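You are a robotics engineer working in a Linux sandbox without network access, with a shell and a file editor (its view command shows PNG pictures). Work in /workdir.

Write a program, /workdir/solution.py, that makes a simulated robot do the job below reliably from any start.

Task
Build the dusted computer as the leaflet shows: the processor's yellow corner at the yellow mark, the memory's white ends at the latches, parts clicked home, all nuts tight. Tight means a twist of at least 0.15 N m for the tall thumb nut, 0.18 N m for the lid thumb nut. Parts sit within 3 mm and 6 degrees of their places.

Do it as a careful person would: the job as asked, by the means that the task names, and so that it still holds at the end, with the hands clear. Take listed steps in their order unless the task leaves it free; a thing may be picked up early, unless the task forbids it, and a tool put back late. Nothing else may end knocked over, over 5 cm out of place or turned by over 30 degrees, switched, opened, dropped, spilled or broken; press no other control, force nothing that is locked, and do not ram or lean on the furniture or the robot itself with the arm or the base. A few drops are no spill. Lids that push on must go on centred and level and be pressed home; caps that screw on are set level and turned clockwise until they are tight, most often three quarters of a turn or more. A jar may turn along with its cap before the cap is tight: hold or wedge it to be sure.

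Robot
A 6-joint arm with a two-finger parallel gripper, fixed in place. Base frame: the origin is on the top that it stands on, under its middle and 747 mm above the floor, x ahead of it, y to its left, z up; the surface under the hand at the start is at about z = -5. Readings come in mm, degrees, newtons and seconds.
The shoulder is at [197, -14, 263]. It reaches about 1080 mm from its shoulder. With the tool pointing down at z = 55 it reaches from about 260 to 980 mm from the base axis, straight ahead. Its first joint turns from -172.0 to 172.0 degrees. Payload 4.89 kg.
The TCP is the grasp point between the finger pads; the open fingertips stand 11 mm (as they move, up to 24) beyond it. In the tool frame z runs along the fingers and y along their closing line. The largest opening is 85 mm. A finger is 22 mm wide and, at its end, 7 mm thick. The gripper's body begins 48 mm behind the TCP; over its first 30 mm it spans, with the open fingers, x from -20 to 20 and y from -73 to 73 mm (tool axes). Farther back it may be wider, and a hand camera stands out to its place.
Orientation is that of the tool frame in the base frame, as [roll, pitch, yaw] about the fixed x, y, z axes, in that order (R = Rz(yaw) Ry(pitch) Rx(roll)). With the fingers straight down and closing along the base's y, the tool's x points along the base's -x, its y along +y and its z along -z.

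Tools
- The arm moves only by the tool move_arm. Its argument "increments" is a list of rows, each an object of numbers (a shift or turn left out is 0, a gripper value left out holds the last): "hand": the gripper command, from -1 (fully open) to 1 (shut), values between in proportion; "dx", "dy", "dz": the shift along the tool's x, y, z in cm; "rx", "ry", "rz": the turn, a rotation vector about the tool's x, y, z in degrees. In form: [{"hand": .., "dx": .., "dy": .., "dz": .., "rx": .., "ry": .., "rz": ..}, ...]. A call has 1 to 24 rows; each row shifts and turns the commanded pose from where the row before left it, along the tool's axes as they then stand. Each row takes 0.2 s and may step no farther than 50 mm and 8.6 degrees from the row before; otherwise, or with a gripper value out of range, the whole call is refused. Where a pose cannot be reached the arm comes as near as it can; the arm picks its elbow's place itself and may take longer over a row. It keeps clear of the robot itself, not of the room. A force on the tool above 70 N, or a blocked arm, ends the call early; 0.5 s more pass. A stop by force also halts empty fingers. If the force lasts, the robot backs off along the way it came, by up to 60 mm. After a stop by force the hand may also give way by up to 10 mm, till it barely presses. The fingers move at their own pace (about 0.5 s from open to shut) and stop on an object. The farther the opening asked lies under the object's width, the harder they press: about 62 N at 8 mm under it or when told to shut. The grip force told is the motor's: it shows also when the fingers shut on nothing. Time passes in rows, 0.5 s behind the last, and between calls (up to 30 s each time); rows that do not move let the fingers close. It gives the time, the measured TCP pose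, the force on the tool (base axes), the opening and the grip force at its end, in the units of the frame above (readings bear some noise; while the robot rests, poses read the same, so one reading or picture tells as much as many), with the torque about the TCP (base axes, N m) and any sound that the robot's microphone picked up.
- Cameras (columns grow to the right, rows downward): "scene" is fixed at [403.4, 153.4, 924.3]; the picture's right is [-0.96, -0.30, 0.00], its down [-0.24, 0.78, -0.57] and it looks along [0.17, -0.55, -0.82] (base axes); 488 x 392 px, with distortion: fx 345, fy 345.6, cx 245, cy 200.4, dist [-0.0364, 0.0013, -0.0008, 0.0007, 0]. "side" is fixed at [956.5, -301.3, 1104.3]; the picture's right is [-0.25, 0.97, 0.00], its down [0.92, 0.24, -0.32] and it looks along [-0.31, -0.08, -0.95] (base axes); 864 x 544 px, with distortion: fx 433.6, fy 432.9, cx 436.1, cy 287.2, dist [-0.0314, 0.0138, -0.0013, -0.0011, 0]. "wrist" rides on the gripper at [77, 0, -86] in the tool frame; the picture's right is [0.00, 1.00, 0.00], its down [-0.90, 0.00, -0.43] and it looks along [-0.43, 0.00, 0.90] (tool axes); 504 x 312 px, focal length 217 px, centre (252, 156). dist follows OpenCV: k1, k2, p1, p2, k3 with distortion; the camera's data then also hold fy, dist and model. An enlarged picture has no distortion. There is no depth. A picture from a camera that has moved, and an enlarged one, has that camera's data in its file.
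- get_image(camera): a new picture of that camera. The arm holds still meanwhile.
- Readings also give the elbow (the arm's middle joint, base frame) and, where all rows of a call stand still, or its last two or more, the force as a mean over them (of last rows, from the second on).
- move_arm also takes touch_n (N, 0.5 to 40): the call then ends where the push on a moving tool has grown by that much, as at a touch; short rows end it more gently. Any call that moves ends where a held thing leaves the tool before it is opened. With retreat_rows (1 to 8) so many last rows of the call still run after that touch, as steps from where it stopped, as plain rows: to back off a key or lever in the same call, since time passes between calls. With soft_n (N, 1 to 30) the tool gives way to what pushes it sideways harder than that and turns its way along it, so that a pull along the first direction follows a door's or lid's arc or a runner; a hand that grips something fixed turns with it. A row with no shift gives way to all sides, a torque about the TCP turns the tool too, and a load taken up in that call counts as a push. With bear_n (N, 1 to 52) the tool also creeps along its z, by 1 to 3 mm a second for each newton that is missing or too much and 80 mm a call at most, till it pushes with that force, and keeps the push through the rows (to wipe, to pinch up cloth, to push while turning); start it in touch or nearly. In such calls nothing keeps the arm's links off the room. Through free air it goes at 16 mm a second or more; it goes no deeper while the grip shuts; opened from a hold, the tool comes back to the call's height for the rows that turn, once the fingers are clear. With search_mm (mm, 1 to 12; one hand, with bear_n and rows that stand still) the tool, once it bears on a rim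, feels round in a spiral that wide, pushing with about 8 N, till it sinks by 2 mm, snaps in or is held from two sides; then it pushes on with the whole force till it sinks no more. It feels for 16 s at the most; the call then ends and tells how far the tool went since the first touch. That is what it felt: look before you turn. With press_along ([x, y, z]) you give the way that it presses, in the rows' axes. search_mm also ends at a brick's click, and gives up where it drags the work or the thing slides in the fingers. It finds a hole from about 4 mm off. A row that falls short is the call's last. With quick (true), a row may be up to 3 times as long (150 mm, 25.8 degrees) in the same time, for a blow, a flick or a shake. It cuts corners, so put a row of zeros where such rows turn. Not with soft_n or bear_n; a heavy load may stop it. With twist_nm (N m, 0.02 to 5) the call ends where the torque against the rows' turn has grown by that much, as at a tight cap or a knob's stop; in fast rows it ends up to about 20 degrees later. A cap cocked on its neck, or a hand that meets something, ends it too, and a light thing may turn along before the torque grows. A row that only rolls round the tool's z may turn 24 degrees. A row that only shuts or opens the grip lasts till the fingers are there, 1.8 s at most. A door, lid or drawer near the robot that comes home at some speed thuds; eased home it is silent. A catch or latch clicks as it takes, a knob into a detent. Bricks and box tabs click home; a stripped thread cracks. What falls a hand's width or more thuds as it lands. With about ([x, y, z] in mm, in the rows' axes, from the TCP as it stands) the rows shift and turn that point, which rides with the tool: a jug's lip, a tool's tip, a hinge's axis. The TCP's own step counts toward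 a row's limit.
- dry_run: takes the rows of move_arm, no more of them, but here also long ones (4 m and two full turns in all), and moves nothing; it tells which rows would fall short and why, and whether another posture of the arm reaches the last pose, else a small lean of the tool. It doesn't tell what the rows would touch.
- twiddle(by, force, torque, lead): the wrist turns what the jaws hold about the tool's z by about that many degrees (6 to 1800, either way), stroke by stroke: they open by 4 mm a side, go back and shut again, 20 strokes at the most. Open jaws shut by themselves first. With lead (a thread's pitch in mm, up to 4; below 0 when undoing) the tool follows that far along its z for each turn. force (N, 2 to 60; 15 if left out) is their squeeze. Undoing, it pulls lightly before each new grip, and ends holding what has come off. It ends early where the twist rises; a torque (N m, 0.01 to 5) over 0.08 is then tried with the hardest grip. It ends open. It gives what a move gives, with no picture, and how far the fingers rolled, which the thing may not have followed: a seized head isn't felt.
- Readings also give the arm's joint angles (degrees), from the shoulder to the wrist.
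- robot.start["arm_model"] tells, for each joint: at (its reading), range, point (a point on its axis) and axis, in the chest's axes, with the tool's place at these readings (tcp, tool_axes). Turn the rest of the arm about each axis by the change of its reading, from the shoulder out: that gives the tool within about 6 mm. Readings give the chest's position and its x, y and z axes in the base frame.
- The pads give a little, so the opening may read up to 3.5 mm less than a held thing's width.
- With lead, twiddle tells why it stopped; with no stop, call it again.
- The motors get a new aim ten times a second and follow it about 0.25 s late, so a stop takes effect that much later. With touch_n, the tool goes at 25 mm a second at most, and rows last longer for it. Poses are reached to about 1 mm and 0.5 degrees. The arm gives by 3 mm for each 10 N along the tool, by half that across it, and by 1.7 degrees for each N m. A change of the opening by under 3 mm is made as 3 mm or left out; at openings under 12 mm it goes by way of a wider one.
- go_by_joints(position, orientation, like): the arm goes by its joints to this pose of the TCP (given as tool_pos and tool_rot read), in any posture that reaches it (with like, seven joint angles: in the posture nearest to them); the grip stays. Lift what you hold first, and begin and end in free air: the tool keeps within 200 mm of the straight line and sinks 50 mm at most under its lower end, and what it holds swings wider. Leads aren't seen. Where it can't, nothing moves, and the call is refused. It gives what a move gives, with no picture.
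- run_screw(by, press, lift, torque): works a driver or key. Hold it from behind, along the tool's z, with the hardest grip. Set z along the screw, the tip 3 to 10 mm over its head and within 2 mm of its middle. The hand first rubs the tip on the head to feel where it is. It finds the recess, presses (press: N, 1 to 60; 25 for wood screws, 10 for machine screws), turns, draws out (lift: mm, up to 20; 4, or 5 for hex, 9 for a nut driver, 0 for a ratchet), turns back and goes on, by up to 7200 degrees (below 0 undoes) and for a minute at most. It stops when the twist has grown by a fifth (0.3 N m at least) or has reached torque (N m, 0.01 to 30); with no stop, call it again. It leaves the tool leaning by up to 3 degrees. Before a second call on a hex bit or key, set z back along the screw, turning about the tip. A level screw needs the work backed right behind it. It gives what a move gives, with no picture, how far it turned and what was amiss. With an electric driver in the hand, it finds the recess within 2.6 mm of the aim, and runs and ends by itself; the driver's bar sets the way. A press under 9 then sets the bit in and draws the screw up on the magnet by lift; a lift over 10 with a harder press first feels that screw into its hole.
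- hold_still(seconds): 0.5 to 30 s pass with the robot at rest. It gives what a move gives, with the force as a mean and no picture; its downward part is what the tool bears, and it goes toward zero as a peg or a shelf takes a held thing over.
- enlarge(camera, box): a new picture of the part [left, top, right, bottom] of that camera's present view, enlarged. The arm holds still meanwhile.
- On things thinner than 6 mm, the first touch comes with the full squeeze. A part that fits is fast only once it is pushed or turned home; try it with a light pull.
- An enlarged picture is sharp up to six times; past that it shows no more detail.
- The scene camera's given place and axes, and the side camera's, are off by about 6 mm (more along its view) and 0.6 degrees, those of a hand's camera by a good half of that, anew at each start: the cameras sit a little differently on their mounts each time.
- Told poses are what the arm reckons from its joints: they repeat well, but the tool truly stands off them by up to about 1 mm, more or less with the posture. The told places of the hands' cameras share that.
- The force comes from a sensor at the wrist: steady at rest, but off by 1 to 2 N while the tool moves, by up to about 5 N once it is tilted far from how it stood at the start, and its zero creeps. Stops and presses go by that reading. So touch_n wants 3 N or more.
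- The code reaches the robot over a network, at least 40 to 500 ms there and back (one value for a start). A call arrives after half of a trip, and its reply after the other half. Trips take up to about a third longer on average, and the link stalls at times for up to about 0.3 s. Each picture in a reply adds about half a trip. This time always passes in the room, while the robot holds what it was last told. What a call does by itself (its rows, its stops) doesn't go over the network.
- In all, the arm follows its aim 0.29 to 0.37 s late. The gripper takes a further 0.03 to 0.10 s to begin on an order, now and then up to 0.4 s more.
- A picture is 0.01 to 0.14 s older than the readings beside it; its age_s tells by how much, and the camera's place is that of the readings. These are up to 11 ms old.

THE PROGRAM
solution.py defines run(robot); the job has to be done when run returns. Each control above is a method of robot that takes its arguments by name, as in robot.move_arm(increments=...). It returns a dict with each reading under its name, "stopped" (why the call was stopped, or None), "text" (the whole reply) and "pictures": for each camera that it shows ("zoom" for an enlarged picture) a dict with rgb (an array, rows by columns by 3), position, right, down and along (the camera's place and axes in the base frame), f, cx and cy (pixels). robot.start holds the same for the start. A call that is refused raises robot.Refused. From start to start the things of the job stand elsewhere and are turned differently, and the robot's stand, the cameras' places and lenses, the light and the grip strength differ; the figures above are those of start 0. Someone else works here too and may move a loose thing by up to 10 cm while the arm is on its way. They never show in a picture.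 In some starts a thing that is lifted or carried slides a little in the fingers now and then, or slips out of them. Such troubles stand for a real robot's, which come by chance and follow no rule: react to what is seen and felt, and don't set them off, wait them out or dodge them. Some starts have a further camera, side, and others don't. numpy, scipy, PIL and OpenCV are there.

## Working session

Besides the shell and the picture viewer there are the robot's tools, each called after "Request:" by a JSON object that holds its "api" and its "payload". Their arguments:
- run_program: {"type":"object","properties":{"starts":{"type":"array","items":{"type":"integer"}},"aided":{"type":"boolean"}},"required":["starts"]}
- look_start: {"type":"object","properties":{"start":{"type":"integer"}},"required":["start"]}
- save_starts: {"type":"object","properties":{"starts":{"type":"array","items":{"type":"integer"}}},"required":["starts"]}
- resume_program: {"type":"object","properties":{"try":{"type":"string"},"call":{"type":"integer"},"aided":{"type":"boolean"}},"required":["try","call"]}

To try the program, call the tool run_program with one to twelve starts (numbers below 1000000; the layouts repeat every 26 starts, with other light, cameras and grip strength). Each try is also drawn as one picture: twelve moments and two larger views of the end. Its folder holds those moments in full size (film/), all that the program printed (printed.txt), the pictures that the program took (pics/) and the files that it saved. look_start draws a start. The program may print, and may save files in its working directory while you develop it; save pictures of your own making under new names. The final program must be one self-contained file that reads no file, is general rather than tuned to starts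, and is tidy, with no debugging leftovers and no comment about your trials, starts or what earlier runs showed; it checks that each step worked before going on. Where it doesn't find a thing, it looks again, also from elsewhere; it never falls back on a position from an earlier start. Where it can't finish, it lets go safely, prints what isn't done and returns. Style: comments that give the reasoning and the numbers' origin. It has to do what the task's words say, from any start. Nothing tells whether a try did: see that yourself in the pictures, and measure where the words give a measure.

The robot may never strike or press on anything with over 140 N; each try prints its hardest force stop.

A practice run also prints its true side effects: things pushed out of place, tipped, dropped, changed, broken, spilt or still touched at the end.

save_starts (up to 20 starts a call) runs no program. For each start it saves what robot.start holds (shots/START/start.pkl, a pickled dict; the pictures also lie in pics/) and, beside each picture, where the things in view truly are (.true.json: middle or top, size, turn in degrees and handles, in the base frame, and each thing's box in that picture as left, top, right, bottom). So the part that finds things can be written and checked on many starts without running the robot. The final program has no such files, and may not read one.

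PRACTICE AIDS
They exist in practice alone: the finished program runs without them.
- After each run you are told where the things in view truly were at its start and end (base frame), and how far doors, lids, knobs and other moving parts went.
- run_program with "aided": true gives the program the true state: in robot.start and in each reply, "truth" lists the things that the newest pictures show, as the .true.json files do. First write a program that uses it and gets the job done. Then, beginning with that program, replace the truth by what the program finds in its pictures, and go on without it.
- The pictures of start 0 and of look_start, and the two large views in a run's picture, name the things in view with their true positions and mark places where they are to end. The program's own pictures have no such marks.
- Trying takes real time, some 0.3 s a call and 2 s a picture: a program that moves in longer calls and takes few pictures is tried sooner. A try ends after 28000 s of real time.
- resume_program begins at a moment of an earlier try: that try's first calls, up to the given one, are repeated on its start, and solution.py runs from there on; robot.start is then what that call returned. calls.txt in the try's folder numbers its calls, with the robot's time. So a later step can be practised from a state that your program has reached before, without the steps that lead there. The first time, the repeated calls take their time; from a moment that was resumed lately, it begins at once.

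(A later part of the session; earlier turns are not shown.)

```bash
cd /workdir && cat src/00_head.py src/10_geometry.py src/20_shape.py src/50_things.py
```

```text
"""Build the open frame computer in the order of its leaflet.

Everything is located by fitting the kit's known shapes to the hand camera's
pictures. Each part is looked at before it is gripped, again in the hand above
its place, and once more after it has been built in.
"""

import itertools
from functools import cached_property, lru_cache

import cv2
import numpy as np
from scipy.spatial.transform import Rotation


# ---------------------------------------------------------------- geometry
# Poses are 4x4 matrices; lengths are in mm and angles in degrees.

X, Y, Z = np.eye(3)


def pose(rotation=None, place=(0, 0, 0)):
    out = np.eye(4)
    if rotation is not None:
        out[:3, :3] = rotation
    out[:3, 3] = place
    return out


def shift(x=0.0, y=0.0, z=0.0):
    return pose(None, (x, y, z))


def turn(axis, degrees):
    return pose(cv2.Rodrigues(np.radians(degrees) * np.asarray(axis, float))[0])


def flat(x, y, z, heading):
    return shift(x, y, z) @ turn(Z, heading)


def from_twist(twist):
    """Pose from three shifts and a rotation vector."""
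    return shift(*twist[:3]) @ turn(twist[3:], 1)


def to_twist(T):
    return np.r_[T[:3, 3], np.degrees(Rotation.from_matrix(T[:3, :3]).as_rotvec())]


def inv(T):
    return pose(T[:3, :3].T, -T[:3, :3].T @ T[:3, 3])


def apply(T, points):
    return np.asarray(points, float) @ T[:3, :3].T + T[:3, 3]


def norm(v):
    return np.linalg.norm(v, axis=-1)


def bearing(v):
    return np.degrees(np.arctan2(v[1], v[0]))


def wrap(degrees, period=360):
    return (degrees + period / 2) % period - period / 2


def angle_between(a, b):
    return np.degrees(np.arctan2(norm(np.cross(a, b)), np.dot(a, b)))


def apart(A, B):
    """Distance and angle between two poses."""
    twist = to_twist(inv(A) @ B)
    return norm(twist[:3]), norm(twist[3:])


def blend(A, B, share):
    return A @ from_twist(share * to_twist(inv(A) @ B))


def level(T):
    """The same place and heading with z straight up."""
    return flat(*T[:3, 3], bearing(T[:3, 0]))


def lattice(*axes):
    return np.stack(np.meshgrid(*axes, indexing="ij"), -1).reshape(-1, len(axes)).astype(float)


# ------------------------------------------------------------------ shapes

class Shape:
    """What is known of a thing's form, in its own frame.

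    Edges are what a picture shows of it. Solids (upright boxes and rods) hide
    edges and are what the hand must keep clear of. Spots are points of known
    colour that tell it from other things and tell its ends apart.
    """

    def __init__(self, spacing):
        self.spacing, self.extent = spacing, 0.0
        self.points, self.tangents = np.zeros((0, 3)), np.zeros((0, 3))
        self.solids, self.barrels, self.spots = [], [], {}

    def _add(self, points, tangents):
        self.points = np.vstack([self.points, points])
        self.tangents = np.vstack([self.tangents, np.broadcast_to(tangents, points.shape)])

    def _shares(self, length, least):
        count = max(least, int(length / self.spacing))
        return (np.arange(count)[:, None] + 0.5) / count

    def line(self, a, b):
        way = np.subtract(b, a)
        self._add(a + self._shares(norm(way), 1) * way, way / norm(way))

    def loop(self, corners):
        for a, b in zip(corners, corners[1:] + corners[:1]):
            self.line(a, b)

    def rect(self, x, y, size_x, size_y, z):
        self.loop([(x + i * size_x / 2, y + j * size_y / 2, z) for i, j in CORNERS])

    def ring(self, x, y, radius, z):
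        angle = 2 * np.pi * self._shares(2 * np.pi * radius, 10)
        self._add((x, y, z) + radius * (np.cos(angle) * X + np.sin(angle) * Y),
                  np.cos(angle) * Y - np.sin(angle) * X)

    def solid(self, x, y, size_x, size_y, foot, top, is_round=False):
        self.solids.append((np.array([x, y, (foot + top) / 2]),
                            np.array([size_x, size_y, top - foot]) / 2, is_round))
        self.extent = max(self.extent, norm([abs(x) + size_x / 2, abs(y) + size_y / 2, top]))

    def box(self, x, y, size_x, size_y, foot, top, top_only=False):
        self.solid(x, y, size_x, size_y, foot, top)
        self.rect(x, y, size_x, size_y, top)
        if not top_only:
            self.rect(x, y, size_x, size_y, foot)
            for i, j in CORNERS:
                corner = (x + i * size_x / 2, y + j * size_y / 2)
                self.line(corner + (foot,), corner + (top,))

    def rod(self, x, y, radius, foot, top, top_only=False):
        self.solid(x, y, 2 * radius, 2 * radius, foot, top, True)
        self.ring(x, y, radius, top)
        if not top_only:
            self.ring(x, y, radius, foot)
            self.barrels.append((x, y, radius, foot, top))

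    def spot(self, colour, *points):
        self.spots[colour] = np.array([*self.spots.get(colour, ()), *points], float)

    def outline(self, eye):
        """Edge points and tangents for an eye; a rod's flanks depend on where that is."""
        points, tangents = [self.points], [self.tangents]
        for x, y, radius, foot, top in self.barrels:
            sight = eye[:2] - (x, y)
            for side in (-1, 1):
                angle = np.arctan2(sight[1], sight[0]) + side * np.arccos(min(1, radius / norm(sight)))
                start = np.array([x + radius * np.cos(angle), y + radius * np.sin(angle), foot])
                points.append(start + self._shares(top - foot, 2) * (top - foot) * Z)
                tangents.append(np.broadcast_to(Z, points[-1].shape))
        return np.vstack(points), np.vstack(tangents)

    def hides(self, points, eye, grow=-0.12):
        """Which points a solid hides. Solids are shrunk a hair so as not to hide their own rims."""
        hidden = np.zeros(len(points), bool)
        sight = eye - points
        sight[abs(sight) < 1e-9] = 1e-9
        for middle, half, is_round in self.solids:
            start = points - middle
            a, b = (-half - grow - start) / sight, (half + grow - start) / sight
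            enter, leave = np.minimum(a, b).max(1), np.maximum(a, b).min(1)
            if is_round:
                square = (sight[:, :2] ** 2).sum(1)
                nearest = -(start[:, :2] * sight[:, :2]).sum(1) / square
                chord = nearest ** 2 - ((start[:, :2] ** 2).sum(1) - (half[0] + grow) ** 2) / square
                chord = np.sqrt(np.maximum(chord, 0))
                enter, leave = np.maximum(enter, nearest - chord), np.minimum(leave, nearest + chord)
            hidden |= np.maximum(enter, 0) < np.minimum(leave, 1)
        return hidden

    def distance(self, points):
        """Distance of each point from the nearest solid, below zero inside."""
        middle, half, is_round = map(np.array, zip(*self.solids))
        offset = points[:, None] - middle
        over = abs(offset) - half
        over[:, is_round, 0] = norm(offset[:, is_round, :2]) - half[is_round, 0]
        over[:, is_round, 1] = -np.inf
        return (norm(np.maximum(over, 0)) + np.minimum(over.max(2), 0)).min(1)


CORNERS = ((1, 1), (-1, 1), (-1, -1), (1, -1))


# ------------------------------------------------------------------ things
# Sizes are those of the kit, measured in close-up pictures. Each part's own
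# frame has z up as it is built in, with the origin under its middle.

def frame_shape():
    s = Shape(3)
    s.box(0, 0, 259.6, 199.6, 0, 7, top_only=True)
    s.box(-25, 0, 170, 170, 14, 16, top_only=True)  # main board
    for i, j in CORNERS:
        s.rod(120 * i, 90 * j, 6, 8, 90)  # post
        if i == j:
            s.rod(120 * i, 90 * j, 3, 90, 103)  # stud for the lid
        corner = np.array([-40 + 22 * i, 18 + 22 * j, 24])  # guide of the processor's socket
        s.line(corner, corner - 10 * i * X)
        s.line(corner, corner - 10 * j * Y)
    s.box(-40, 18, 44, 44, 16, 20.9)  # processor's socket
    s.rect(-40, 18, 33.9, 33.9, 20.9)
    s.rect(-40, 18, 13.8, 13.8, 20.9)
    for y in (-26, 62):
        s.rod(-40, y, 2, 26, 42.6)  # stud for the heat sink
    for x in (18, 44):
        s.box(x, 14, 8.3, 136, 16, 24.4)  # memory slot
        s.box(x, -56.6, 8.1, 5.2, 16, 25.8)  # its latch
    s.box(-60, -70, 31.8, 8.3, 16, 24.5)  # card slot
    s.box(22, -75, 55.8, 13.8, 16, 27)  # power socket
    s.box(94, 0, 14.1, 107, 8, 32)  # drive bay
    for y, width, top in ((-31, 17.8, 31.7), (-6, 16, 41.8), (18, 16, 41.8), (50, 31.8, 27.7)):
        s.box(-101.4, y, 19, width, 16, top, top_only=True)  # port
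    for k in range(7):
        s.rod(-82, 12 * k - 20, 2.8, 16, 23.7, top_only=True)  # capacitor
    s.spot("green", *lattice((-8, 4), (-55, -20, 20, 50, 80), (16,)), *lattice((-70, -55), (-55, -30, 60, 80), (16,)),
           *lattice((-104, -85, -30), (-79, -55), (16,)), *lattice((31, 56), (-40, 70), (16,)))
    s.spot("dark", *lattice((67, 124), (-70, -25, 25, 70), (8,)), *lattice((-95, -30, 30, 95), (-95, 95), (8,)),
           *lattice((-125,), (-70, -50, 75), (8,)))
    s.spot("not dark", *lattice((-136, 136), (-70, 0, 70), (4,)), *lattice((-95, 0, 95), (-106, 106), (4,)))
    s.spot("grey", (-101, -31, 32), (-101, -6, 42), (-101, 18, 42), (-101, 44, 28), (-101, 58, 28))
    return s


def holder_shape():
    s = Shape(3)
    s.box(0, 0, 249.4, 149.4, 0, 16)
    s.rect(90, -35, 10.6, 53, 16)
    s.solid(90, 40, 27, 27, 16, 25)  # the processor's pedestal
    s.spot("pale", *lattice((5, 55, 115), (-66, 66), (16,)), (60, 0, 16), (115, 0, 16), (-25, -68, 16), (-25, 68, 16))
    s.spot("red", *lattice((-104, -64), (-40, 5, 55), (34,)))
    s.spot("blue", (30, -20, 50), (30, 10, 50))
    return s


def leaflet_shape():
    """The lowest quarter of the sloping sheet, which is what a view from above the work shows."""
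    s = Shape(4)
    foot, top = np.array([0, -96.5, 5.7]), np.array([0, -59.1, 70.7])
    s.line(foot - 209.5 * X, foot + 209.5 * X)
    for x in (-209.5, 209.5):
        s.line(foot + x * X, top + x * X)
    margin = [foot + k * (top - foot) + x * X for x in np.linspace(-204, 204, 7) for k in (0.06, 0.3)]
    s.spot("grey", *margin)
    s.spot("not mat", *margin)
    s.spot("mat", *lattice((-190, -95, 0, 95, 190), (-108,), (0,)), *lattice((-222, 222), (-104, -96, -88), (0,)))
    return s


def leaflet_bulk():
    """The sloping leaflet as a stair of boxes, and the wall that it stands before."""
    s = Shape(1)
    for k in range(1, 9):
        front = -100 + 150 * (k - 1) / 8
        s.solid(0, (front + 100) / 2, 430, 100 - front, 0, 272 * k / 8)
    s.solid(0, 400, 3000, 300, 0, 1500)
    return s


def stand_shape():
    """The robot's own plate, mast and first joint, in the base frame."""
    s = Shape(1)
    s.solid(20, -48, 275, 350, -20, 102)
    s.solid(-80, -175, 80, 80, 0, 1200, True)
    s.solid(60, 0, 160, 160, 0, 340, True)
    return s


def processor_shape():
    s = Shape(1)
    s.box(0, 0, 37.5, 37.5, 0, 1.6)
    s.box(0, 0, 32.8, 32.8, 1.6, 4.2)
    s.line((-15.8, -4.5, 4.4), (-4.5, -15.8, 4.4))
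    s.spot("gold", (-13, -13, 4.7), (-13.5, -10, 4.7), (-10, -13.5, 4.7))
    s.spot("pale", (0, 0, 4.7), (12, 12, 4.7), (12, -12, 4.7), (-12, 12, 4.7))
    s.spot("green", *lattice((-17.8, 17.8), (-10, 10), (1.9,)), *lattice((-10, 10), (-17.8, 17.8), (1.9,)))
    return s


def sink_shape():
    s = Shape(1.2)
    s.box(0, 0, 51.8, 52, 0, 24.1)
    s.box(0, 0, 17.9, 103.4, 0, 2.9)
    for y in (-44, 44):
        s.ring(0, y, 2.77, 2.9)
    for i, j in CORNERS:
        s.rod(20 * i, 20 * j, 1.55, 24.1, 28.8)
    s.spot("striped", *lattice((-20, 0, 20), (-20, 0, 20), (24.1,)))
    s.spot("pale", *lattice((-6, 6), (-49, -43, -37, 37, 43, 49), (3,)))
    s.spot("not striped", *lattice((-25, 25), (-45, 45), (0,)), *lattice((-42, 42), (-15, 15), (12,)))
    return s


def fan_shape():
    s = Shape(1.2)
    s.box(0, 0, 49.9, 49.9, 0, 13.8)
    s.ring(0, 0, 22.5, 13.8)
    s.ring(0, 0, 8.5, 13.8)
    for i, j in CORNERS:
        s.ring(20 * i, 20 * j, 2, 13.8)
    s.spot("pale", (0, 0, 14), *lattice((-4.5, 4.5), (-4.5, 4.5), (14,)))
    s.spot("not pale", *lattice((-12, 12), (-6, 6), (14,)), *lattice((-6, 6), (-12, 12), (14,)))
    s.spot("dark", *lattice((-22, 22), (-15, 15, -22, 22), (14,)), *lattice((-15, 15), (-22, 22), (14,)))
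    s.spot("not dark", *lattice((-31, 31), (-10, 0, 10), (7,)), *lattice((-10, 0, 10), (-31, 31), (7,)))
    return s


def tall_nut_shape():
    s = Shape(1)
    s.rod(0, 0, 12.45, 26, 36.9)
    s.rod(0, 0, 7, 0, 26)
    s.ring(0, 0, 2.2, 0)
    s.ring(0, 0, 2.2, 36.9)
    for x, y in ((1, 0), (0.7, 0.72), (0.7, -0.72), (-1, 0)):
        s.spot("gold", *lattice((3,), (-4.5, 0, 4.5), (2, 10, 20)), *lattice((3,), (-10, 0, 10), (28, 35)))
    s.spot("not gold", *lattice((0,), (-11, 11), (2, 9, 16)), *lattice((0,), (-5, 5), (-6, 45)),
           *lattice((0,), (-17, 17), (31,)))
    return s


def lid_nut_shape():
    s = Shape(1)
    s.rod(0, 0, 14, 4.2, 15)
    s.solid(0, 0, 16, 16, 0, 4.2, True)
    s.ring(0, 0, 3.2, 15)
    s.spot("blue", *lattice((-7, 7), (-7, 7), (15,)), (10, 0, 15), (-10, 0, 15), (0, 10, 15), (0, -10, 15))
    s.spot("not blue", *lattice((-16, 16), (-16, 16), (6,)), (22, 0, 6), (-22, 0, 6), (0, 22, 6), (0, -22, 6))
    return s


def memory_shape():
    s = Shape(1.2)
    s.box(0, 0, 6.9, 132.6, 5, 33.8)
    s.solid(0, 0, 1.4, 132.6, 0, 5)
    s.loop([(-3.45, -52, 5), (-3.45, -52, 33.8), (3.45, -52, 33.8), (3.45, -52, 5)])
    s.spot("red", *lattice((0,), (-46, -20, 10, 40, 56, 62), (33.8,)), *lattice((-3.5, 3.5), (-40, 10, 60), (25,)))
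    s.spot("pale", (0, -57, 33.8), (0, -62, 33.8), (3.5, -59, 25), (-3.5, -59, 25))
    return s


def card_shape():
    s = Shape(1.2)
    s.box(0, 0, 69.5, 4.9, 8, 49.7)
    s.box(-26, 0, 17.8, 11.7, 26, 42.2)  # port
    s.solid(0, 0, 25, 1.6, 0, 8)
    s.spot("blue", *lattice((-28, 0, 28), (0,), (49.7,)), *lattice((0, 26), (-2.5, 2.5), (20, 34)))
    s.spot("grey", *lattice((-30, -22), (-5.9, 5.9), (34,)), *lattice((-26,), (-4.3, 4.3), (42.2,)))
    return s


def power_shape():
    s = Shape(1)
    s.box(0, 0, 51.1, 8.4, 0, 12)
    s.box(0, 0, 48, 10, 12, 35.9)
    s.spot("orange", *lattice((-19, 0, 19), (-5, 5), (17, 31)), (-15, 0, 36), (15, 0, 36))
    s.spot("pale", *lattice((-20, 0, 20), (-4.2, 4.2), (6,)))
    s.spot("not orange", (0, 0, 45), (0, 0, -9), (32, 0, 24), (-32, 0, 24))
    return s


def drive_shape():
    s = Shape(1.5)
    s.box(0, 0, 7, 99.8, 0, 69.9)
    for x in (-3.5, 3.5):
        s.loop([(x, -35, 27.6), (x, 35, 27.6), (x, 35, 63.7), (x, -35, 63.7)])  # label
    s.spot("grey", *lattice((0,), (-40, 0, 40), (70,)), *lattice((-3.5, 3.5), (-43, 43), (20, 60)))
    s.spot("pale", *lattice((-3.5, 3.5), (-31, 31), (44, 60)))
    return s


def lid_shape():
    s = Shape(2.5)
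    s.box(0, 0, 259.5, 199.5, 0, 4)
    s.rect(0, 0, 211.8, 156, 4)  # window
    s.box(0, 0, 78, 15, 4.5, 26.5)  # handle
    for k in (-1, 1):
        s.ring(120 * k, 90 * k, 3.8, 4)
    s.spot("dark", *lattice((0, -28, 28), (0,), (26.5,)), *lattice((-118, 118), (-60, 0, 60), (4,)),
           *lattice((-100, -50, 0, 50, 100), (-89, 89), (4,)))
    s.spot("not dark", *lattice((-80, 0, 80), (-55, 55), (4,)))
    return s


def fingertip(opening):
    """How far the fingertips stand beyond the TCP: they swing on links 57 mm long."""
    return np.sqrt(57.15 ** 2 - (opening / 2 - 4.9) ** 2) - 32.4


def finger_links(opening):
    """One finger's links as (from, to) in the tool's y and z, with their half width in x."""
    knuckle = np.array([opening / 2 + 7.5, fingertip(opening) - 43])
    joint = knuckle + (17.5, -7)
    return ((knuckle, np.array([13, -77]), 19.5), (knuckle, joint, 14),
            (joint, np.array([60, -65 - opening / 4]), 13))


def hand_shape(opening):
    """The fingers as the hand's camera sees them, in the tool frame."""
    s = Shape(1)
    tip = fingertip(opening)
    for side in (-1, 1):
        s.solid(0, side * (opening / 2 + 3.6), 22, 7.2, tip - 37.5, tip)
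        s.solid(0, side * (opening / 2 + 10.5), 15, 7.5, tip - 40, tip - 5.5)
        for a, b, half_width in finger_links(opening):
            for y, z in np.linspace(a, b, 2 + int(norm(b - a) / 15)):
                s.solid(0, side * y, 2 * half_width, 17, z - 9, z + 9)
    return s


@lru_cache(maxsize=None)
def hand_balls(opening):
    """The hand as balls (x, y, z, radius) in the tool frame."""
    tip = fingertip(opening)
    finger = [lattice((-7.5, 0, 7.5), (opening / 2 + 3.5,), tip - np.arange(3.5, 38, 7.5), (3.5,)),
              lattice((-3.5, 3.5), (opening / 2 + 10.5,), tip - np.arange(10, 38, 8), (3.5,))]
    for a, b, half_width in finger_links(opening):
        for y, z in np.linspace(a, b, 2 + int(norm(b - a) / 12)):
            finger.append(lattice((7 - half_width, half_width - 7), (y,), (z,), (7,)))
    finger = np.vstack(finger)
    body = [lattice((0,), (-26, 0, 26), (-80, -95), (17,)), lattice((0,), (-12, 12), (-63,), (16,)),
            lattice((0,), (0,), (-122, -145), (42,)), lattice((-42,), (-9, 9), (-95, -108), (18,)),
            [(81, 0, -97, 22), (55, 0, -112, 10)]]  # palm, motor, its side box, camera on its bracket
    return np.vstack([finger, finger * (1, -1, 1, 1), *body])
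```

```bash
cd /workdir && cat src/55_kit.py src/60_arm.py
```

```text
# --------------------------------------------------------------------- kit

OPEN = 85  # the jaws' widest opening
UPRIGHT = np.eye(4)


class Grip:
    """A way to hold a part that lies in a rest. T is the tool's pose in the part's frame.

    The fingertips reach depth beyond a point of the lying part, but stay above floor.
    heading is the camera's side, and a lean tips the fingers that way.
    """

    def __init__(self, width, point, heading, lean=0, depth=0, floor=1.8, spare=12, cost=0, rest=UPRIGHT):
        tool = flat(*point, heading) @ turn(X, 180) @ turn(Y, lean) @ shift(z=depth)
        tool[2, 3] = max(tool[2, 3], floor + 11 * abs(tool[2, 0]))
        self.T = inv(rest) @ tool @ shift(z=-fingertip(width))
        self.width, self.opening, self.cost, self.rest = width, min(width + spare, OPEN), cost, rest


def grips(width, point, headings, leans=(0,), **more):
    return [Grip(width, point, heading, lean, **more) for heading in headings for lean in leans]


ACROSS_X, ACROSS_Y, ALL_ROUND = (90, 270), (0, 180), range(0, 360, 20)
# Beyond 926 mm from its first joint, and close to it, the arm only gets there with the tool leaning.
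FORWARD = (0, *range(10, 71, 5))
LEANS = (*FORWARD, *range(-10, -51, -5))


def righting(choice):
    """Those grips on a lying part with which the tool still points downward when the part stands."""
    return [grip for grip in choice if angle_between(grip.T[:3, 2], -Z) < 66]


def block_grips(width, height):
    """Fetching grips for a square block: also askew to its sides, where the arm has no other way."""
    return [grip for askew in (0, -7, 7, -14, 14, -21, 21)
            for grip in grips(width, (0, 0, height), np.arange(0, 360, 90) + askew, LEANS,
                              depth=4, spare=14 + abs(askew), cost=5 * abs(askew))]


class Thing:
    """Something on the table; T is its pose, None while that is not known.

    period is the turn about its z after which it is the same, and rests are the ways in which it can lie.
    """

    def __init__(self, name, shape, period=360, rests=(UPRIGHT,), bulk=None):
        self.name, self.shape, self.period, self.rests, self.bulk = name, shape, period, rests, bulk or shape
        self.T = None

    def corners(self, margin=0.0):
        """The corners of a box round it, in its own frame."""
        return lattice(*zip(self.shape.points.min(0) - margin, self.shape.points.max(0) + margin))

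    @property
    def rest(self):
        return max(self.rests, key=lambda rest: rest[2, :3] @ self.T[2, :3])

    @property
    def lie(self):
        """Its pose without the slight tilt that a fit, or the play in a slot, gives it."""
        return level(self.T @ inv(self.rest)) @ self.rest

    @property
    def middle(self):
        return apply(self.T, self.corners().mean(0))


class Part(Thing):
    """A thing to build in. seat is its pose in the frame, and it begins to go in at depth above that.

    It is built in by one of its grips. If it lies so that none of them can be had,
    it is first stood upright on a free spot by a fetching grip, and if there is no room for
    that either, moved as it lies by a shifting grip. berth is its pose in the holder.
    """

    def __init__(self, name, shape, seat, depth, grips, fetching=(), shifting=(), berth=None, **more):
        super().__init__(name, shape, **more)
        self.seat, self.depth, self.berth = seat, depth, berth
        self.grips, self.fetching, self.shifting = grips, fetching, shifting
        self.built = False


ANY_TURN = 1  # the period of a round thing
NUT_ON_ITS_SIDE = shift(z=10.7) @ turn(Y, -78) @ shift(z=-18.5)  # on the rims of its head and its foot
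POWER_ON_ITS_SIDE = shift(z=5) @ turn(X, 90) @ shift(z=-18)


def processor():
    # The gaps between the socket's guides are no wider than a finger, but a leaning finger's corner fits in.
    return Part("processor", processor_shape(), shift(-40, 18, 21), 3,
                [Grip(37.5, apply(turn(Z, heading), (5.3, 0, 0)), heading, 13, floor=-0.8, spare=10)
                 for heading in ACROSS_X + ACROSS_Y], berth=shift(90, 40, 25))


def heat_sink():
    return Part("heat sink", sink_shape(), shift(-40, 18, 25.6), 17, grips(51.8, (0, 0, 17), ACROSS_X, FORWARD, depth=6),
                block_grips(51.8, 15), period=180)


def tall_nut(y):
    lying = dict(depth=6, spare=10, rest=NUT_ON_ITS_SIDE)
    return Part("tall nut", tall_nut_shape(), shift(-40, y, 28.5), 14.1, grips(24.9, (0, 0, 27.5), ALL_ROUND),
                righting(grips(24.9, (-12.7, 0, 13.4), ACROSS_Y, LEANS, **lying))
                + grips(24.9, (0, 0, 31), ALL_ROUND, LEANS[::2], depth=6),
                grips(24.9, (-12.7, 0, 13.4), ACROSS_Y, LEANS, **lying) + grips(14, (9, 0, 9), ACROSS_Y, cost=10, **lying),
                period=ANY_TURN, rests=(NUT_ON_ITS_SIDE, UPRIGHT))


def fan():
    return Part("fan", fan_shape(), shift(-40, 18, 49.7), 5, grips(49.9, (0, 0, 7), ACROSS_X + ACROSS_Y, FORWARD, depth=4),
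                block_grips(49.9, 7), period=90)


def memory(x, berth_x):
    return Part("memory stick", memory_shape(), shift(x, 12, 17), 7.5, grips(6.9, (0, 0, 22), ACROSS_X, spare=7),
                berth=shift(berth_x, 0, 3))


def network_card():
    return Part("network card", card_shape(), shift(-60, -70, 17), 7.5, grips(4.9, (0, 0, 35), ACROSS_Y),
                berth=flat(30, 0, 3, -90))


def power_module():
    lying = dict(depth=3, spare=11, rest=POWER_ON_ITS_SIDE)
    return Part("power module", power_shape(), shift(22, -75, 17), 10, grips(48, (0, 0, 21), ACROSS_X, spare=8),
                righting(grips(48, (0, -7, 6), ACROSS_X, LEANS, **lying)) + grips(48, (0, 0, 26), ACROSS_X, LEANS, depth=5),
                grips(48, (0, -7, 6), ACROSS_X, LEANS, **lying) + grips(36, (0, 0, 5), ACROSS_Y, LEANS, **lying),
                period=180, rests=(POWER_ON_ITS_SIDE, UPRIGHT))


def drive():
    return Part("drive", drive_shape(), shift(94, 0, 10), 22, grips(7, (0, 0, 52), ACROSS_X),
                berth=shift(-20, 0, 3), period=180)


def lid():
    handle = dict(point=(0, 0, 18), leans=LEANS, floor=6.5)
    return Part("lid", lid_shape(), shift(z=90), 14,
                grips(15, headings=ACROSS_Y, depth=8, spare=20, **handle) + grips(78, headings=ACROSS_X, cost=60, **handle)
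                + grips(15, headings=(-6, 6, 174, 186), depth=8, spare=20, cost=120, **handle), period=180)


def lid_nut(side):
    return Part("lid nut", lid_nut_shape(), shift(120 * side, 90 * side, 94), 10, grips(28, (0, 0, 4.5), ALL_ROUND),
                grips(28, (0, 0, 10), ALL_ROUND, LEANS[::2], depth=6), period=ANY_TURN)
# --------------------------------------------------------------------- arm

class Trouble(Exception):
    """A step did not work."""


MOST_ROWS, ROW_MM, ROW_DEGREES = 24, 45, 8  # within move_arm's limits


def straight(start, goal, pace):
    """Poses along a straight line, pace mm apart."""
    distance, angle = apart(start, goal)
    count = int(np.ceil(max(distance / pace, angle / min(ROW_DEGREES, pace / 2)) - 1e-6))
    return [blend(start, goal, (k + 1) / count) for k in range(count)]


class Arm:
    """The robot's controls in terms of poses, and its latest readings."""

    def __init__(self, robot):
        self.robot = robot
        self.kinematics = Kinematics(robot.start)
        self.sounds = ""
        self.rest()
        self.aim = self.tool  # where the arm is told to be, as far as that is known
        picture = robot.get_image(camera="wrist")["pictures"]["wrist"]
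        self.size, self.focal = np.array(picture["rgb"].shape[1::-1]), picture["f"]
        self.told_lens = inv(self.tool) @ camera_pose(picture)
        self.mount = Mount()

    def _note(self, reply):
        self.reply = reply
        self.tool = pose(Rotation.from_euler("xyz", reply["tool_rot"], degrees=True).as_matrix(), reply["tool_pos"])
        self.opening, self.force = reply["grip_width"], np.array(reply["ft_force"])
        self.stopped = reply["stopped"]

    def call(self, control, **arguments):
        self._note(getattr(self.robot, control)(**arguments))
        DEV.call(self, control, arguments)

    def rest(self):
        self.call("hold_still", seconds=0.5)

    @property
    def lens(self):
        """The hand camera's true pose in the tool frame."""
        return self.told_lens @ self.mount.error

    def follow(self, poses, **options):
        """Run through poses, one row each; False if the move was stopped."""
        for first in range(0, len(poses), MOST_ROWS):
            leg = [self.aim, *poses[first:first + MOST_ROWS]]
            steps = [to_twist(inv(a) @ b) * (0.1, 0.1, 0.1, 1, 1, 1) for a, b in itertools.pairwise(leg)]
            rows = [dict(zip(("dx", "dy", "dz", "rx", "ry", "rz"), step.tolist())) for step in steps]
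            self.call("move_arm", increments=rows, **options)
            # A small miss is mostly chance; making up for all of it would only add to the next one.
            self.aim = blend(leg[-1], self.tool, 0.35 if apart(leg[-1], self.tool)[0] < 1.5 else 1)
            if self.stopped:
                self.aim = self.tool
                return False
        return True

    def line(self, goal, pace=20, **options):
        """Go straight to a pose by pace mm a row."""
        return self.follow(straight(self.aim, goal, pace), **options)

    def rise(self, height, pace=20, **options):
        return self.line(shift(z=height) @ self.aim, pace, **options)

    def settle(self, goal, distance=0.35, angle=0.3):
        """Come down on a pose afresh till the miss is small: the arm ignores steps under a millimetre."""
        for _ in range(8):
            miss = goal[:3, 3] - self.tool[:3, 3]
            askew = apart(self.tool, goal)[1] > angle
            if norm(miss * (1, 1, 0.5)) < distance and not askew:
                return
            self.follow([shift(z=2) @ goal @ turn(Z, 1.2 * askew), goal, goal])

    def bear(self, force, rows=4, **options):
        """Push straight down with a force for a while."""
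        self.call("move_arm", increments=[{"dz": 0.0}] * rows, bear_n=force,
                  press_along=(-self.tool[2, :3]).tolist(), **options)
        self.aim = self.tool

    def ease(self):
        """Take the push off. The arm gives by 0.3 mm a newton, and would spring on if the jaws opened."""
        for _ in range(3):
            if self.force[2] < 4:
                return
            self.rise(0.28 * self.force[2], 3)
            self.aim = self.tool

    def jaws(self, opening):
        self.call("move_arm", increments=[{"hand": float(np.clip(1 - 2 * opening / OPEN, -1, 1))}])

    def picture(self, zoom=1, corner=(0, 0), tiles=(1, 1)):
        """A view from the hand's camera, put together from enlarged tiles that begin at a corner."""
        whole = picture = self.robot.get_image(camera="wrist")["pictures"]["wrist"]
        if zoom > 1:
            width, height = self.size
            rgb = np.zeros((tiles[1] * height, tiles[0] * width, 3), np.uint8)
            for i, j in np.ndindex(*tiles):
                box = np.r_[corner, corner] + np.array([i, j, i + 1, j + 1]) * np.r_[self.size, self.size] // zoom
                tile = self.robot.enlarge(camera="wrist", box=box.tolist())["pictures"]["zoom"]
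                # Each tile has its own exposure; the whole picture tells how to even that out.
                gain = whole["rgb"][box[1]:box[3], box[0]:box[2]].mean() / max(tile["rgb"].mean(), 1)
                rgb[j * height:, i * width:][:height, :width] = np.clip(gain * tile["rgb"] + 0.5, 0, 255)
                if i == j == 0:
                    picture = dict(tile, rgb=rgb)
        # The arm still creeps when a move reports, so the picture tells its pose better.
        self.tool = camera_pose(picture) @ inv(self.told_lens)
        return View(picture, self.mount, [(hand_shape(self.opening), self.tool)])

    def close_up(self, points, most_tiles=4):
        """The most enlarged view that shows the points in so many tiles."""
        local = apply(inv(self.tool @ self.lens), points)
        pixels = np.clip(self.size / 2 + self.focal * local[:, :2] / np.maximum(local[:, 2:], 1), 0, self.size)
        for zoom in (6, 4, 3, 2, 1):
            tile = self.size // zoom
            tiles = np.clip(np.ceil(np.ptp(pixels, axis=0) / tile), 1, zoom).astype(int)
            if tiles.prod() <= most_tiles:
                corner = np.clip((pixels.min(0) + pixels.max(0) - tiles * tile) / 2, 0, self.size - tiles * tile)
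                return self.picture(zoom, corner.astype(int), tiles)

    def panorama(self):
        return self.picture(3, tiles=(3, 3))
```

```bash
cd /workdir && cat src/70_bench.py src/75_eyes.py
```

```text
# ------------------------------------------------------------------- bench

TRAVEL_MARGIN = 20  # mm that the arm keeps from everything on its way
NO_WAY = (np.inf, None, None)


def first(entry):
    return entry[0]


def leaning_cost(tool):
    return angle_between(tool[:3, 2], -Z) ** 2 / 60


class Bench:
    """Where things are, and how the arm gets about among them."""

    def __init__(self, arm, parts):
        self.arm, self.parts = arm, parts
        self.frame = Thing("frame", frame_shape())
        self.holder = Thing("holder", holder_shape())
        self.leaflet = Thing("leaflet", leaflet_shape(), bulk=leaflet_bulk())
        self.stand = Thing("stand", stand_shape())
        self.stand.T = np.eye(4)
        self.height = -5.0  # of the mat, as the task tells it, till it has been measured
        self.mat = None  # its outline
        self.held, self.in_hand = None, None

    def obstacles(self, *without):
        things = (self.frame, self.holder, self.leaflet, self.stand, *self.parts)
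        return [(t.bulk, t.T) for t in things if t.T is not None and t is not self.held and t not in without]

    def move_frame(self, T):
        for part in self.parts:
            if part.built:
                part.T = T @ inv(self.frame.T) @ part.T
        self.frame.T = T

    def clearance(self, tool, opening, obstacles, load=None):
        """The least gap between the robot, with a load's points (tool frame), and the table or the obstacles."""
        solution = self.arm.kinematics.solve(tool)
        if solution is None or solution[1] < 3:
            return -np.inf
        balls = hand_balls(round(opening))
        if load is not None:
            balls = np.vstack([balls, np.c_[load, np.zeros(len(load))]])
        # The links are known less well than the hand, so they count as 10 mm thicker.
        links = [np.c_[np.linspace(a, b, 2 + int(norm(b - a) / 40)), np.full(2 + int(norm(b - a) / 40), radius + 10)]
                 for a, b, radius in solution[2][1:]]
        balls = np.vstack([np.c_[apply(tool, balls[:, :3]), balls[:, 3]], *links])
        gaps = balls[:, 2] - self.height
        for shape, T in obstacles:
            local = apply(inv(T), balls[:, :3])
            if (norm(local) - balls[:, 3]).min() < shape.extent + 2 * TRAVEL_MARGIN:
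                gaps = np.minimum(gaps, shape.distance(local))
        return (gaps - balls[:, 3]).min()

    def is_free(self, tool, margin=TRAVEL_MARGIN):
        load = apply(self.in_hand, self.held.shape.points[::5]) if self.held else None
        return self.clearance(tool, self.arm.opening, self.obstacles(), load) > margin

    def free_above(self, tool):
        for rise in range(0, 200, 10):
            if self.is_free(shift(z=rise) @ tool, TRAVEL_MARGIN + 5):
                return shift(z=rise) @ tool
        return tool

    def route(self, start, goal):
        """Rows from one free pose to another: straight in the joints, with the shoulder raised as need be."""
        kinematics = self.arm.kinematics
        ends = [kinematics.solve(T) for T in (start, goal)]
        if None in ends:
            return None
        begin, end = ends[0][0], ends[1][0]
        raising = np.array([0, -1, 0, 0, -1, 0, 0])  # the wrist keeps the tool's lean
        for up, down in sorted(itertools.product((0, 8, 16, 26, 40), repeat=2), key=sum):
            rows = []
            for a, b in itertools.pairwise((begin, begin + up * raising, end + down * raising, end)):
                for count in itertools.count(int(abs(b - a).max() / ROW_DEGREES + 0.999)):
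                    leg = [kinematics.tool_at(joints) for joints in np.linspace(a, b, count + 1)]
                    if all(np.less(apart(*pair), (ROW_MM, ROW_DEGREES)).all() for pair in itertools.pairwise(leg)):
                        break
                rows += leg[1:]
            if all(self.is_free(T) for T in rows):
                return rows
        return None

    def travel(self, goal):
        """Up into free air, across, and down to a pose."""
        start, end = self.free_above(self.arm.tool), self.free_above(goal)
        rows = self.route(start, end)
        if rows is None:
            raise Trouble("there is no free way for the arm")
        if not self.arm.follow(straight(self.arm.tool, start, 25) + rows + straight(end, goal, 20)):
            raise Trouble(f"the arm was stopped on its way ({self.arm.stopped})")

    def effort(self, tool):
        """The largest turn of a joint on the way to a pose."""
        here, there = self.arm.kinematics.solve(self.arm.tool), self.arm.kinematics.solve(tool)
        return abs(here[0] - there[0]).max() if here and there else np.inf

    def awkwardness(self, part, grip, T):
        """What speaks against holding a part at a pose with a grip: infinite if the hand cannot get there."""
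        obstacles, worst = self.obstacles(part), 0
        for rise in (0, 20, 60):
            tool = shift(z=rise) @ T @ grip.T
            gap = self.clearance(tool, grip.opening, obstacles)
            if gap < -1:
                return np.inf
            joints, spare, _ = self.arm.kinematics.solve(tool)
            worst = max(worst, 2 * max(0, 8 - gap) + max(0, 20 - spare) + max(0, abs(joints[6]) - 150) / 2)
        return worst + leaning_cost(tool)

    def seats(self, part):
        return [part.seat @ turn(Z, angle) for angle in range(0, 360, max(part.period, 20))]

    def picks(self, part, choice, T):
        """Those of some grips with which a part can be taken from a pose, as (cost, grip), best first."""
        costs = [(grip.cost + self.awkwardness(part, grip, T), grip)
                 for grip in choice if grip.rest[2, :3] @ T[2, :3] > 0.9]
        return sorted((entry for entry in costs if entry[0] < np.inf), key=first)

    def direct_way(self, part, T):
        """The best (cost, grip, seat) for building a part in from a pose, or NO_WAY."""
        best = NO_WAY
        for (cost, grip), seat in itertools.product(self.picks(part, part.grips, T)[:6], self.seats(part)):
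            if cost < best[0]:
                best = min(best, (cost + self.awkwardness(part, grip, self.frame.T @ seat), grip, seat), key=first)
        return best

    def room(self, part, points):
        """How far each point is from other things and from the mat's rim."""
        return np.min([[cv2.pointPolygonTest(self.mat, point[:2].tolist(), True) for point in points],
                       *(shape.distance(apply(inv(T), points)) for shape, T in self.obstacles(part))], axis=0)

    def free_spots(self, part):
        """Places on the mat in easy reach, roomy ones near the part first."""
        spots = lattice(*[np.arange(-600, 600, 20)] * 2, (0,)) + (*self.frame.T[:2, 3], self.height)
        spots = spots[abs(norm(spots[:, :2] - self.arm.kinematics.root[:2]) - 620) < 280]
        room, chosen = self.room(part, spots), []
        for k in np.argsort(norm(spots - part.T[:3, 3]) / 15 - np.minimum(room, 75)):
            if room[k] > 25 and len(chosen) < 12 and all(norm(spots[k] - spot) > 50 for spot in chosen):
                chosen.append(spots[k])
        return chosen

    def way_round(self, part):
        """The best (cost, grip, pose) for putting a part down where it can be taken better, or NO_WAY."""
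        spots = self.free_spots(part)
        for choice, rest in ((part.fetching, UPRIGHT), (part.shifting, part.rest)):
            picks = self.picks(part, choice, part.lie)
            picks.sort(key=lambda pick: pick[0] + leaning_cost(rest @ pick[1].T))
            ways = []
            for rank, spot in enumerate(spots):
                for T in (flat(*spot, heading) @ rest for heading in range(0, 360, 30)):
                    if self.room(part, apply(T, part.shape.points[::9])).min() > 8:
                        ways += [(cost + 2 * rank + self.awkwardness(part, grip, T), grip, T) for cost, grip in picks[:3]]
                ways = [way for way in ways if way[0] < np.inf]
                if rank >= 2 and len(ways) > 12:
                    break
            for cost, grip, T in sorted(ways, key=first):
                if self.direct_way(part, T) is not NO_WAY if rest is UPRIGHT else self.picks(part, part.fetching, T):
                    return cost, grip, T
        return NO_WAY
# -------------------------------------------------------------------- eyes

SURE, LIKELY = 0.7, 0.5  # merits of a sighting; look-alikes reach about 0.5
SURVEY_HEIGHT = 540  # of the camera: the whole mat is in view and the hand is well above the leaflet


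class Eyes:
    """Finding things with the cameras."""

    def __init__(self, bench):
        self.bench, self.arm = bench, bench.arm
        self.panoramas = []

    def tool_for(self, eye, heading, lean):
        """The tool pose that puts the camera at a place; at a lean of 25 it looks straight down."""
        return flat(*eye, heading) @ turn(X, 180) @ turn(Y, lean) @ shift(*-self.arm.lens[:3, 3])

    def sightings(self, thing, view, middle, radius, most=6):
        """A thing's fits in a view, in each of its rests on the plane through a middle."""
        others = self.bench.obstacles(thing)
        fits = [fit for rest in thing.rests
                for fit in sightings(view, thing.shape, rest, thing.period if rest is UPRIGHT else 360,
                                     middle, radius, others, most)]
        twins = [t.middle for t in self.bench.parts if t is not thing and t.name == thing.name and t.T is not None]
        return [fit for fit in fits if all(norm(apply(fit.T, thing.corners().mean(0)) - twin) > 15 for twin in twins)]

    def surveys(self, places):
        """Panoramas from high above each place, looking four ways."""
        root = self.arm.kinematics.root[:2]
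        for place in places:
            way = place[:2] - root
            eye = (*(root + way * np.clip(norm(way), 480, 620) / norm(way)), SURVEY_HEIGHT)
            tools = [self.tool_for(eye, bearing(way) + heading, 20) for heading in (20, 100, 190, 280)]
            tools = [tool for tool in tools if self.bench.is_free(tool)]
            while tools:
                tools.sort(key=self.bench.effort)
                self.bench.travel(tools.pop(0))
                self.panoramas = self.panoramas[-5:] + [self.arm.panorama()]
                DEV.keep("survey", self.panoramas[-1:])
                yield self.panoramas[-1]

    def find(self, things, views):
        """Go through views till all the things have been seen for sure; else make do with likely sightings."""
        best = {thing: Fit(None, 0, 0) for thing in things}
        for thing in things:
            thing.T = None
        for view in views:
            for thing in things:
                if thing.T is None:
                    middle = (*self.bench.frame.T[:2, 3], self.bench.height)
                    best[thing] = best_of([best[thing], *self.sightings(thing, view, middle, 680)])
                    if best[thing].merit > SURE + 0.1 * (thing is self.bench.leaflet):
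                        thing.T = best[thing].T
            if all(thing.T is not None for thing in things):
                break
        for thing in things:
            if best[thing].merit > LIKELY:
                thing.T = best[thing].T
            DEV.seen("find", thing, best[thing])

    def find_frame(self):
        """The fixed cameras tell roughly where the frame is; the hand's camera makes sure."""
        frame, hints = self.bench.frame, []
        middle = (*self.arm.kinematics.root[:2], self.bench.height)
        self.arm.line(shift(z=SURVEY_HEIGHT - 110 - self.arm.tool[2, 3]) @ self.arm.tool)
        for camera in self.arm.robot.start["pictures"]:
            view = View(self.arm.robot.get_image(camera=camera)["pictures"][camera], Mount())
            hints += self.sightings(frame, view, middle, 950)[:1]
        places = [fit.T[:3, 3] for fit in sorted(hints, key=lambda fit: -fit.merit) if fit.merit > 0.1]
        DEV.log("hints", [(fit.merit, fit.T[:2, 3]) for fit in hints])
        for view in self.surveys(places + [self.arm.tool[:3, 3]]):
            fit = best_of(self.sightings(frame, view, middle, 950))
            if fit.merit > LIKELY - 0.1:
                frame.T = fit_edges([view], frame.shape, fit.T, (8, 8, 12, 0.3, 0.3, 2), 4).T
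                self.bench.height = frame.T[2, 3]
                beside = view.project(1.12 * frame.shape.spots["not dark"], frame.T)
                self.arm.mount.mat = np.median(sample(view.rgb, beside), axis=0)
                DEV.seen("find", frame, fit)
                return
        raise Trouble("the frame is nowhere to be seen")

    def calibrate(self):
        """Fit the camera's mounting error and the frame's pose to views of the frame from all sides."""
        bench, frame, views = self.bench, self.bench.frame, []
        outward = bearing(frame.T[:3, 3] - self.arm.kinematics.root)
        for heading, lean in ((320, 25), (280, -5), (220, 45), (180, 0), (100, 40), (80, 0), (30, 5)):
            for distance, share in itertools.product((290, 350, 420), (1, 0.5, 0)):
                tool = self.tool_for(frame.T[:3, 3], outward + heading, 15 + share * (lean - 15))
                tool = shift(*-distance * (tool @ self.arm.lens @ turn(X, 8))[:3, 2]) @ tool
                if bench.is_free(tool, 2 * TRAVEL_MARGIN):
                    bench.travel(tool)
                    views.append(self.arm.close_up(apply(frame.T, frame.corners(8))))
                    break
        fit = fit_edges(views, frame.shape, level(frame.T), (10, 10, 10, 0.05, 0.05, 2), 9, mount=self.arm.mount)
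        DEV.keep("calib", views)
        DEV.seen("calib", frame, fit, len(views), to_twist(self.arm.mount.error))
        if fit.support < 0.6 or len(views) < 4:
            raise Trouble("the views of the frame do not agree")
        frame.T, bench.height = level(fit.T), fit.T[2, 3]

    def lookouts(self):
        """Places from above which the table can be searched."""
        frame, holder = self.bench.frame, self.bench.holder
        yield frame.T[:3, 3]
        if holder.T is not None:
            yield holder.T[:3, 3]
            yield 2 * frame.T[:3, 3] - holder.T[:3, 3]

    def get_bearings(self):
        """Find everything on the table."""
        bench = self.bench
        self.find_frame()
        self.panoramas = []
        views = self.surveys(self.lookouts())
        fixtures = [bench.holder, bench.leaflet]
        self.find(fixtures, views)
        for thing in fixtures:
            if thing.T is None:
                raise Trouble(f"the {thing.name} is nowhere to be seen")
        self.calibrate()
        self.find(fixtures + [part for part in bench.parts if part.berth is None],
                  itertools.chain(self.panoramas, views))
        for part in bench.parts:
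            if part.berth is not None:
                part.T = level(bench.holder.T) @ part.berth
        self.map_mat()

    def map_mat(self):
        """Note the mat's outline: the patch of its colour that lies round the frame."""
        steps = np.arange(-700, 700, 4)
        cells = lattice(steps, steps, (0,)) + self.bench.frame.T[:3, 3]
        is_mat = np.any([view.inside(view.project(cells)) & (view.likeness("mat", cells) > 0.7)
                         for view in self.panoramas], axis=0)
        grid = cv2.erode(is_mat.reshape(len(steps), -1).astype(np.uint8), np.ones((3, 3)))
        labels = cv2.connectedComponents(grid)[1].ravel()
        beside = labels[self.bench.frame.shape.distance(apply(inv(self.bench.frame.T), cells)) < 20]
        self.bench.mat = cv2.convexHull(np.float32(cells[np.isin(labels, beside[beside > 0]), :2]))

    def frame_on(self, thing, T, margin=10, most_tiles=2):
        return self.arm.close_up(apply(T, thing.corners(margin)), most_tiles)

    def refit(self, thing, views, guess, doubt, reach, pivot=UPRIGHT, more=()):
        """Fit a thing near a guess, and judge the fit by its edges and colours."""
        others = [*self.bench.obstacles(thing), *more]
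        fit = fit_edges(views, thing.shape, guess, doubt, reach, others, pivot)
        fit.merit = fit.support * colour_score(views, thing.shape, fit.T, others)
        DEV.seen("refit", thing, fit, "by", to_twist(inv(guess @ pivot) @ fit.T @ pivot))
        return fit

    def look_at(self, part, views):
        """Add a view of a lying part to views and correct its pose; False if it does not lie there."""
        views.append(self.frame_on(part, part.T))
        # Cards lean in the holder's slots, and a part beside the mat lies 2 mm lower.
        lean = 3 if part.berth is not None and part.berth[2, 3] < 16 else 0.03
        doubt = (4, 4, 1.5, lean, lean, 5)
        pivot = pose(part.T[:3, :3].T)
        fit = best_of(self.refit(part, views, part.T, doubt, reach, pivot) for reach in (1.5, 4))
        DEV.keep("look", views, [(part, fit.T)], self.bench.obstacles(part))
        if fit.merit > LIKELY:
            part.T = fit.T
        return fit.merit > LIKELY

    def look_in_hand(self, view):
        """Correct how the held part sits in the hand: it can slide and swivel between the pads."""
        bench, part = self.bench, self.bench.held
        pads = inv(bench.in_hand) @ shift(z=fingertip(self.arm.opening) - 5)
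        fit = best_of(self.refit(part, [view], self.arm.tool @ bench.in_hand, (2, 0.5, 1, 0.1, 2, 0.5), reach, pads)
                      for reach in (1, 3))
        if fit.merit > 0.3:
            bench.in_hand = inv(self.arm.tool) @ fit.T
        return fit

    def look_at_seat(self, seat):
        """Correct the frame's pose and the held part's from one picture, so that the camera's errors cancel."""
        bench, part, frame = self.bench, self.bench.held, self.bench.frame
        view = self.arm.close_up(np.vstack([apply(self.arm.tool @ bench.in_hand, part.corners(5)),
                                            apply(frame.T @ seat, lattice((-45, 45), (-45, 45), (0,)))]), 6)
        held = self.look_in_hand(view)
        fit = self.refit(frame, [view], frame.T, (2, 2, 0.3, 0.01, 0.01, 0.5), 2, seat, [(part.shape, held.T)])
        DEV.keep("seat", [view], [(part, held.T), (frame, fit.T)], bench.obstacles(frame))
        bench.move_frame(fit.T)
```

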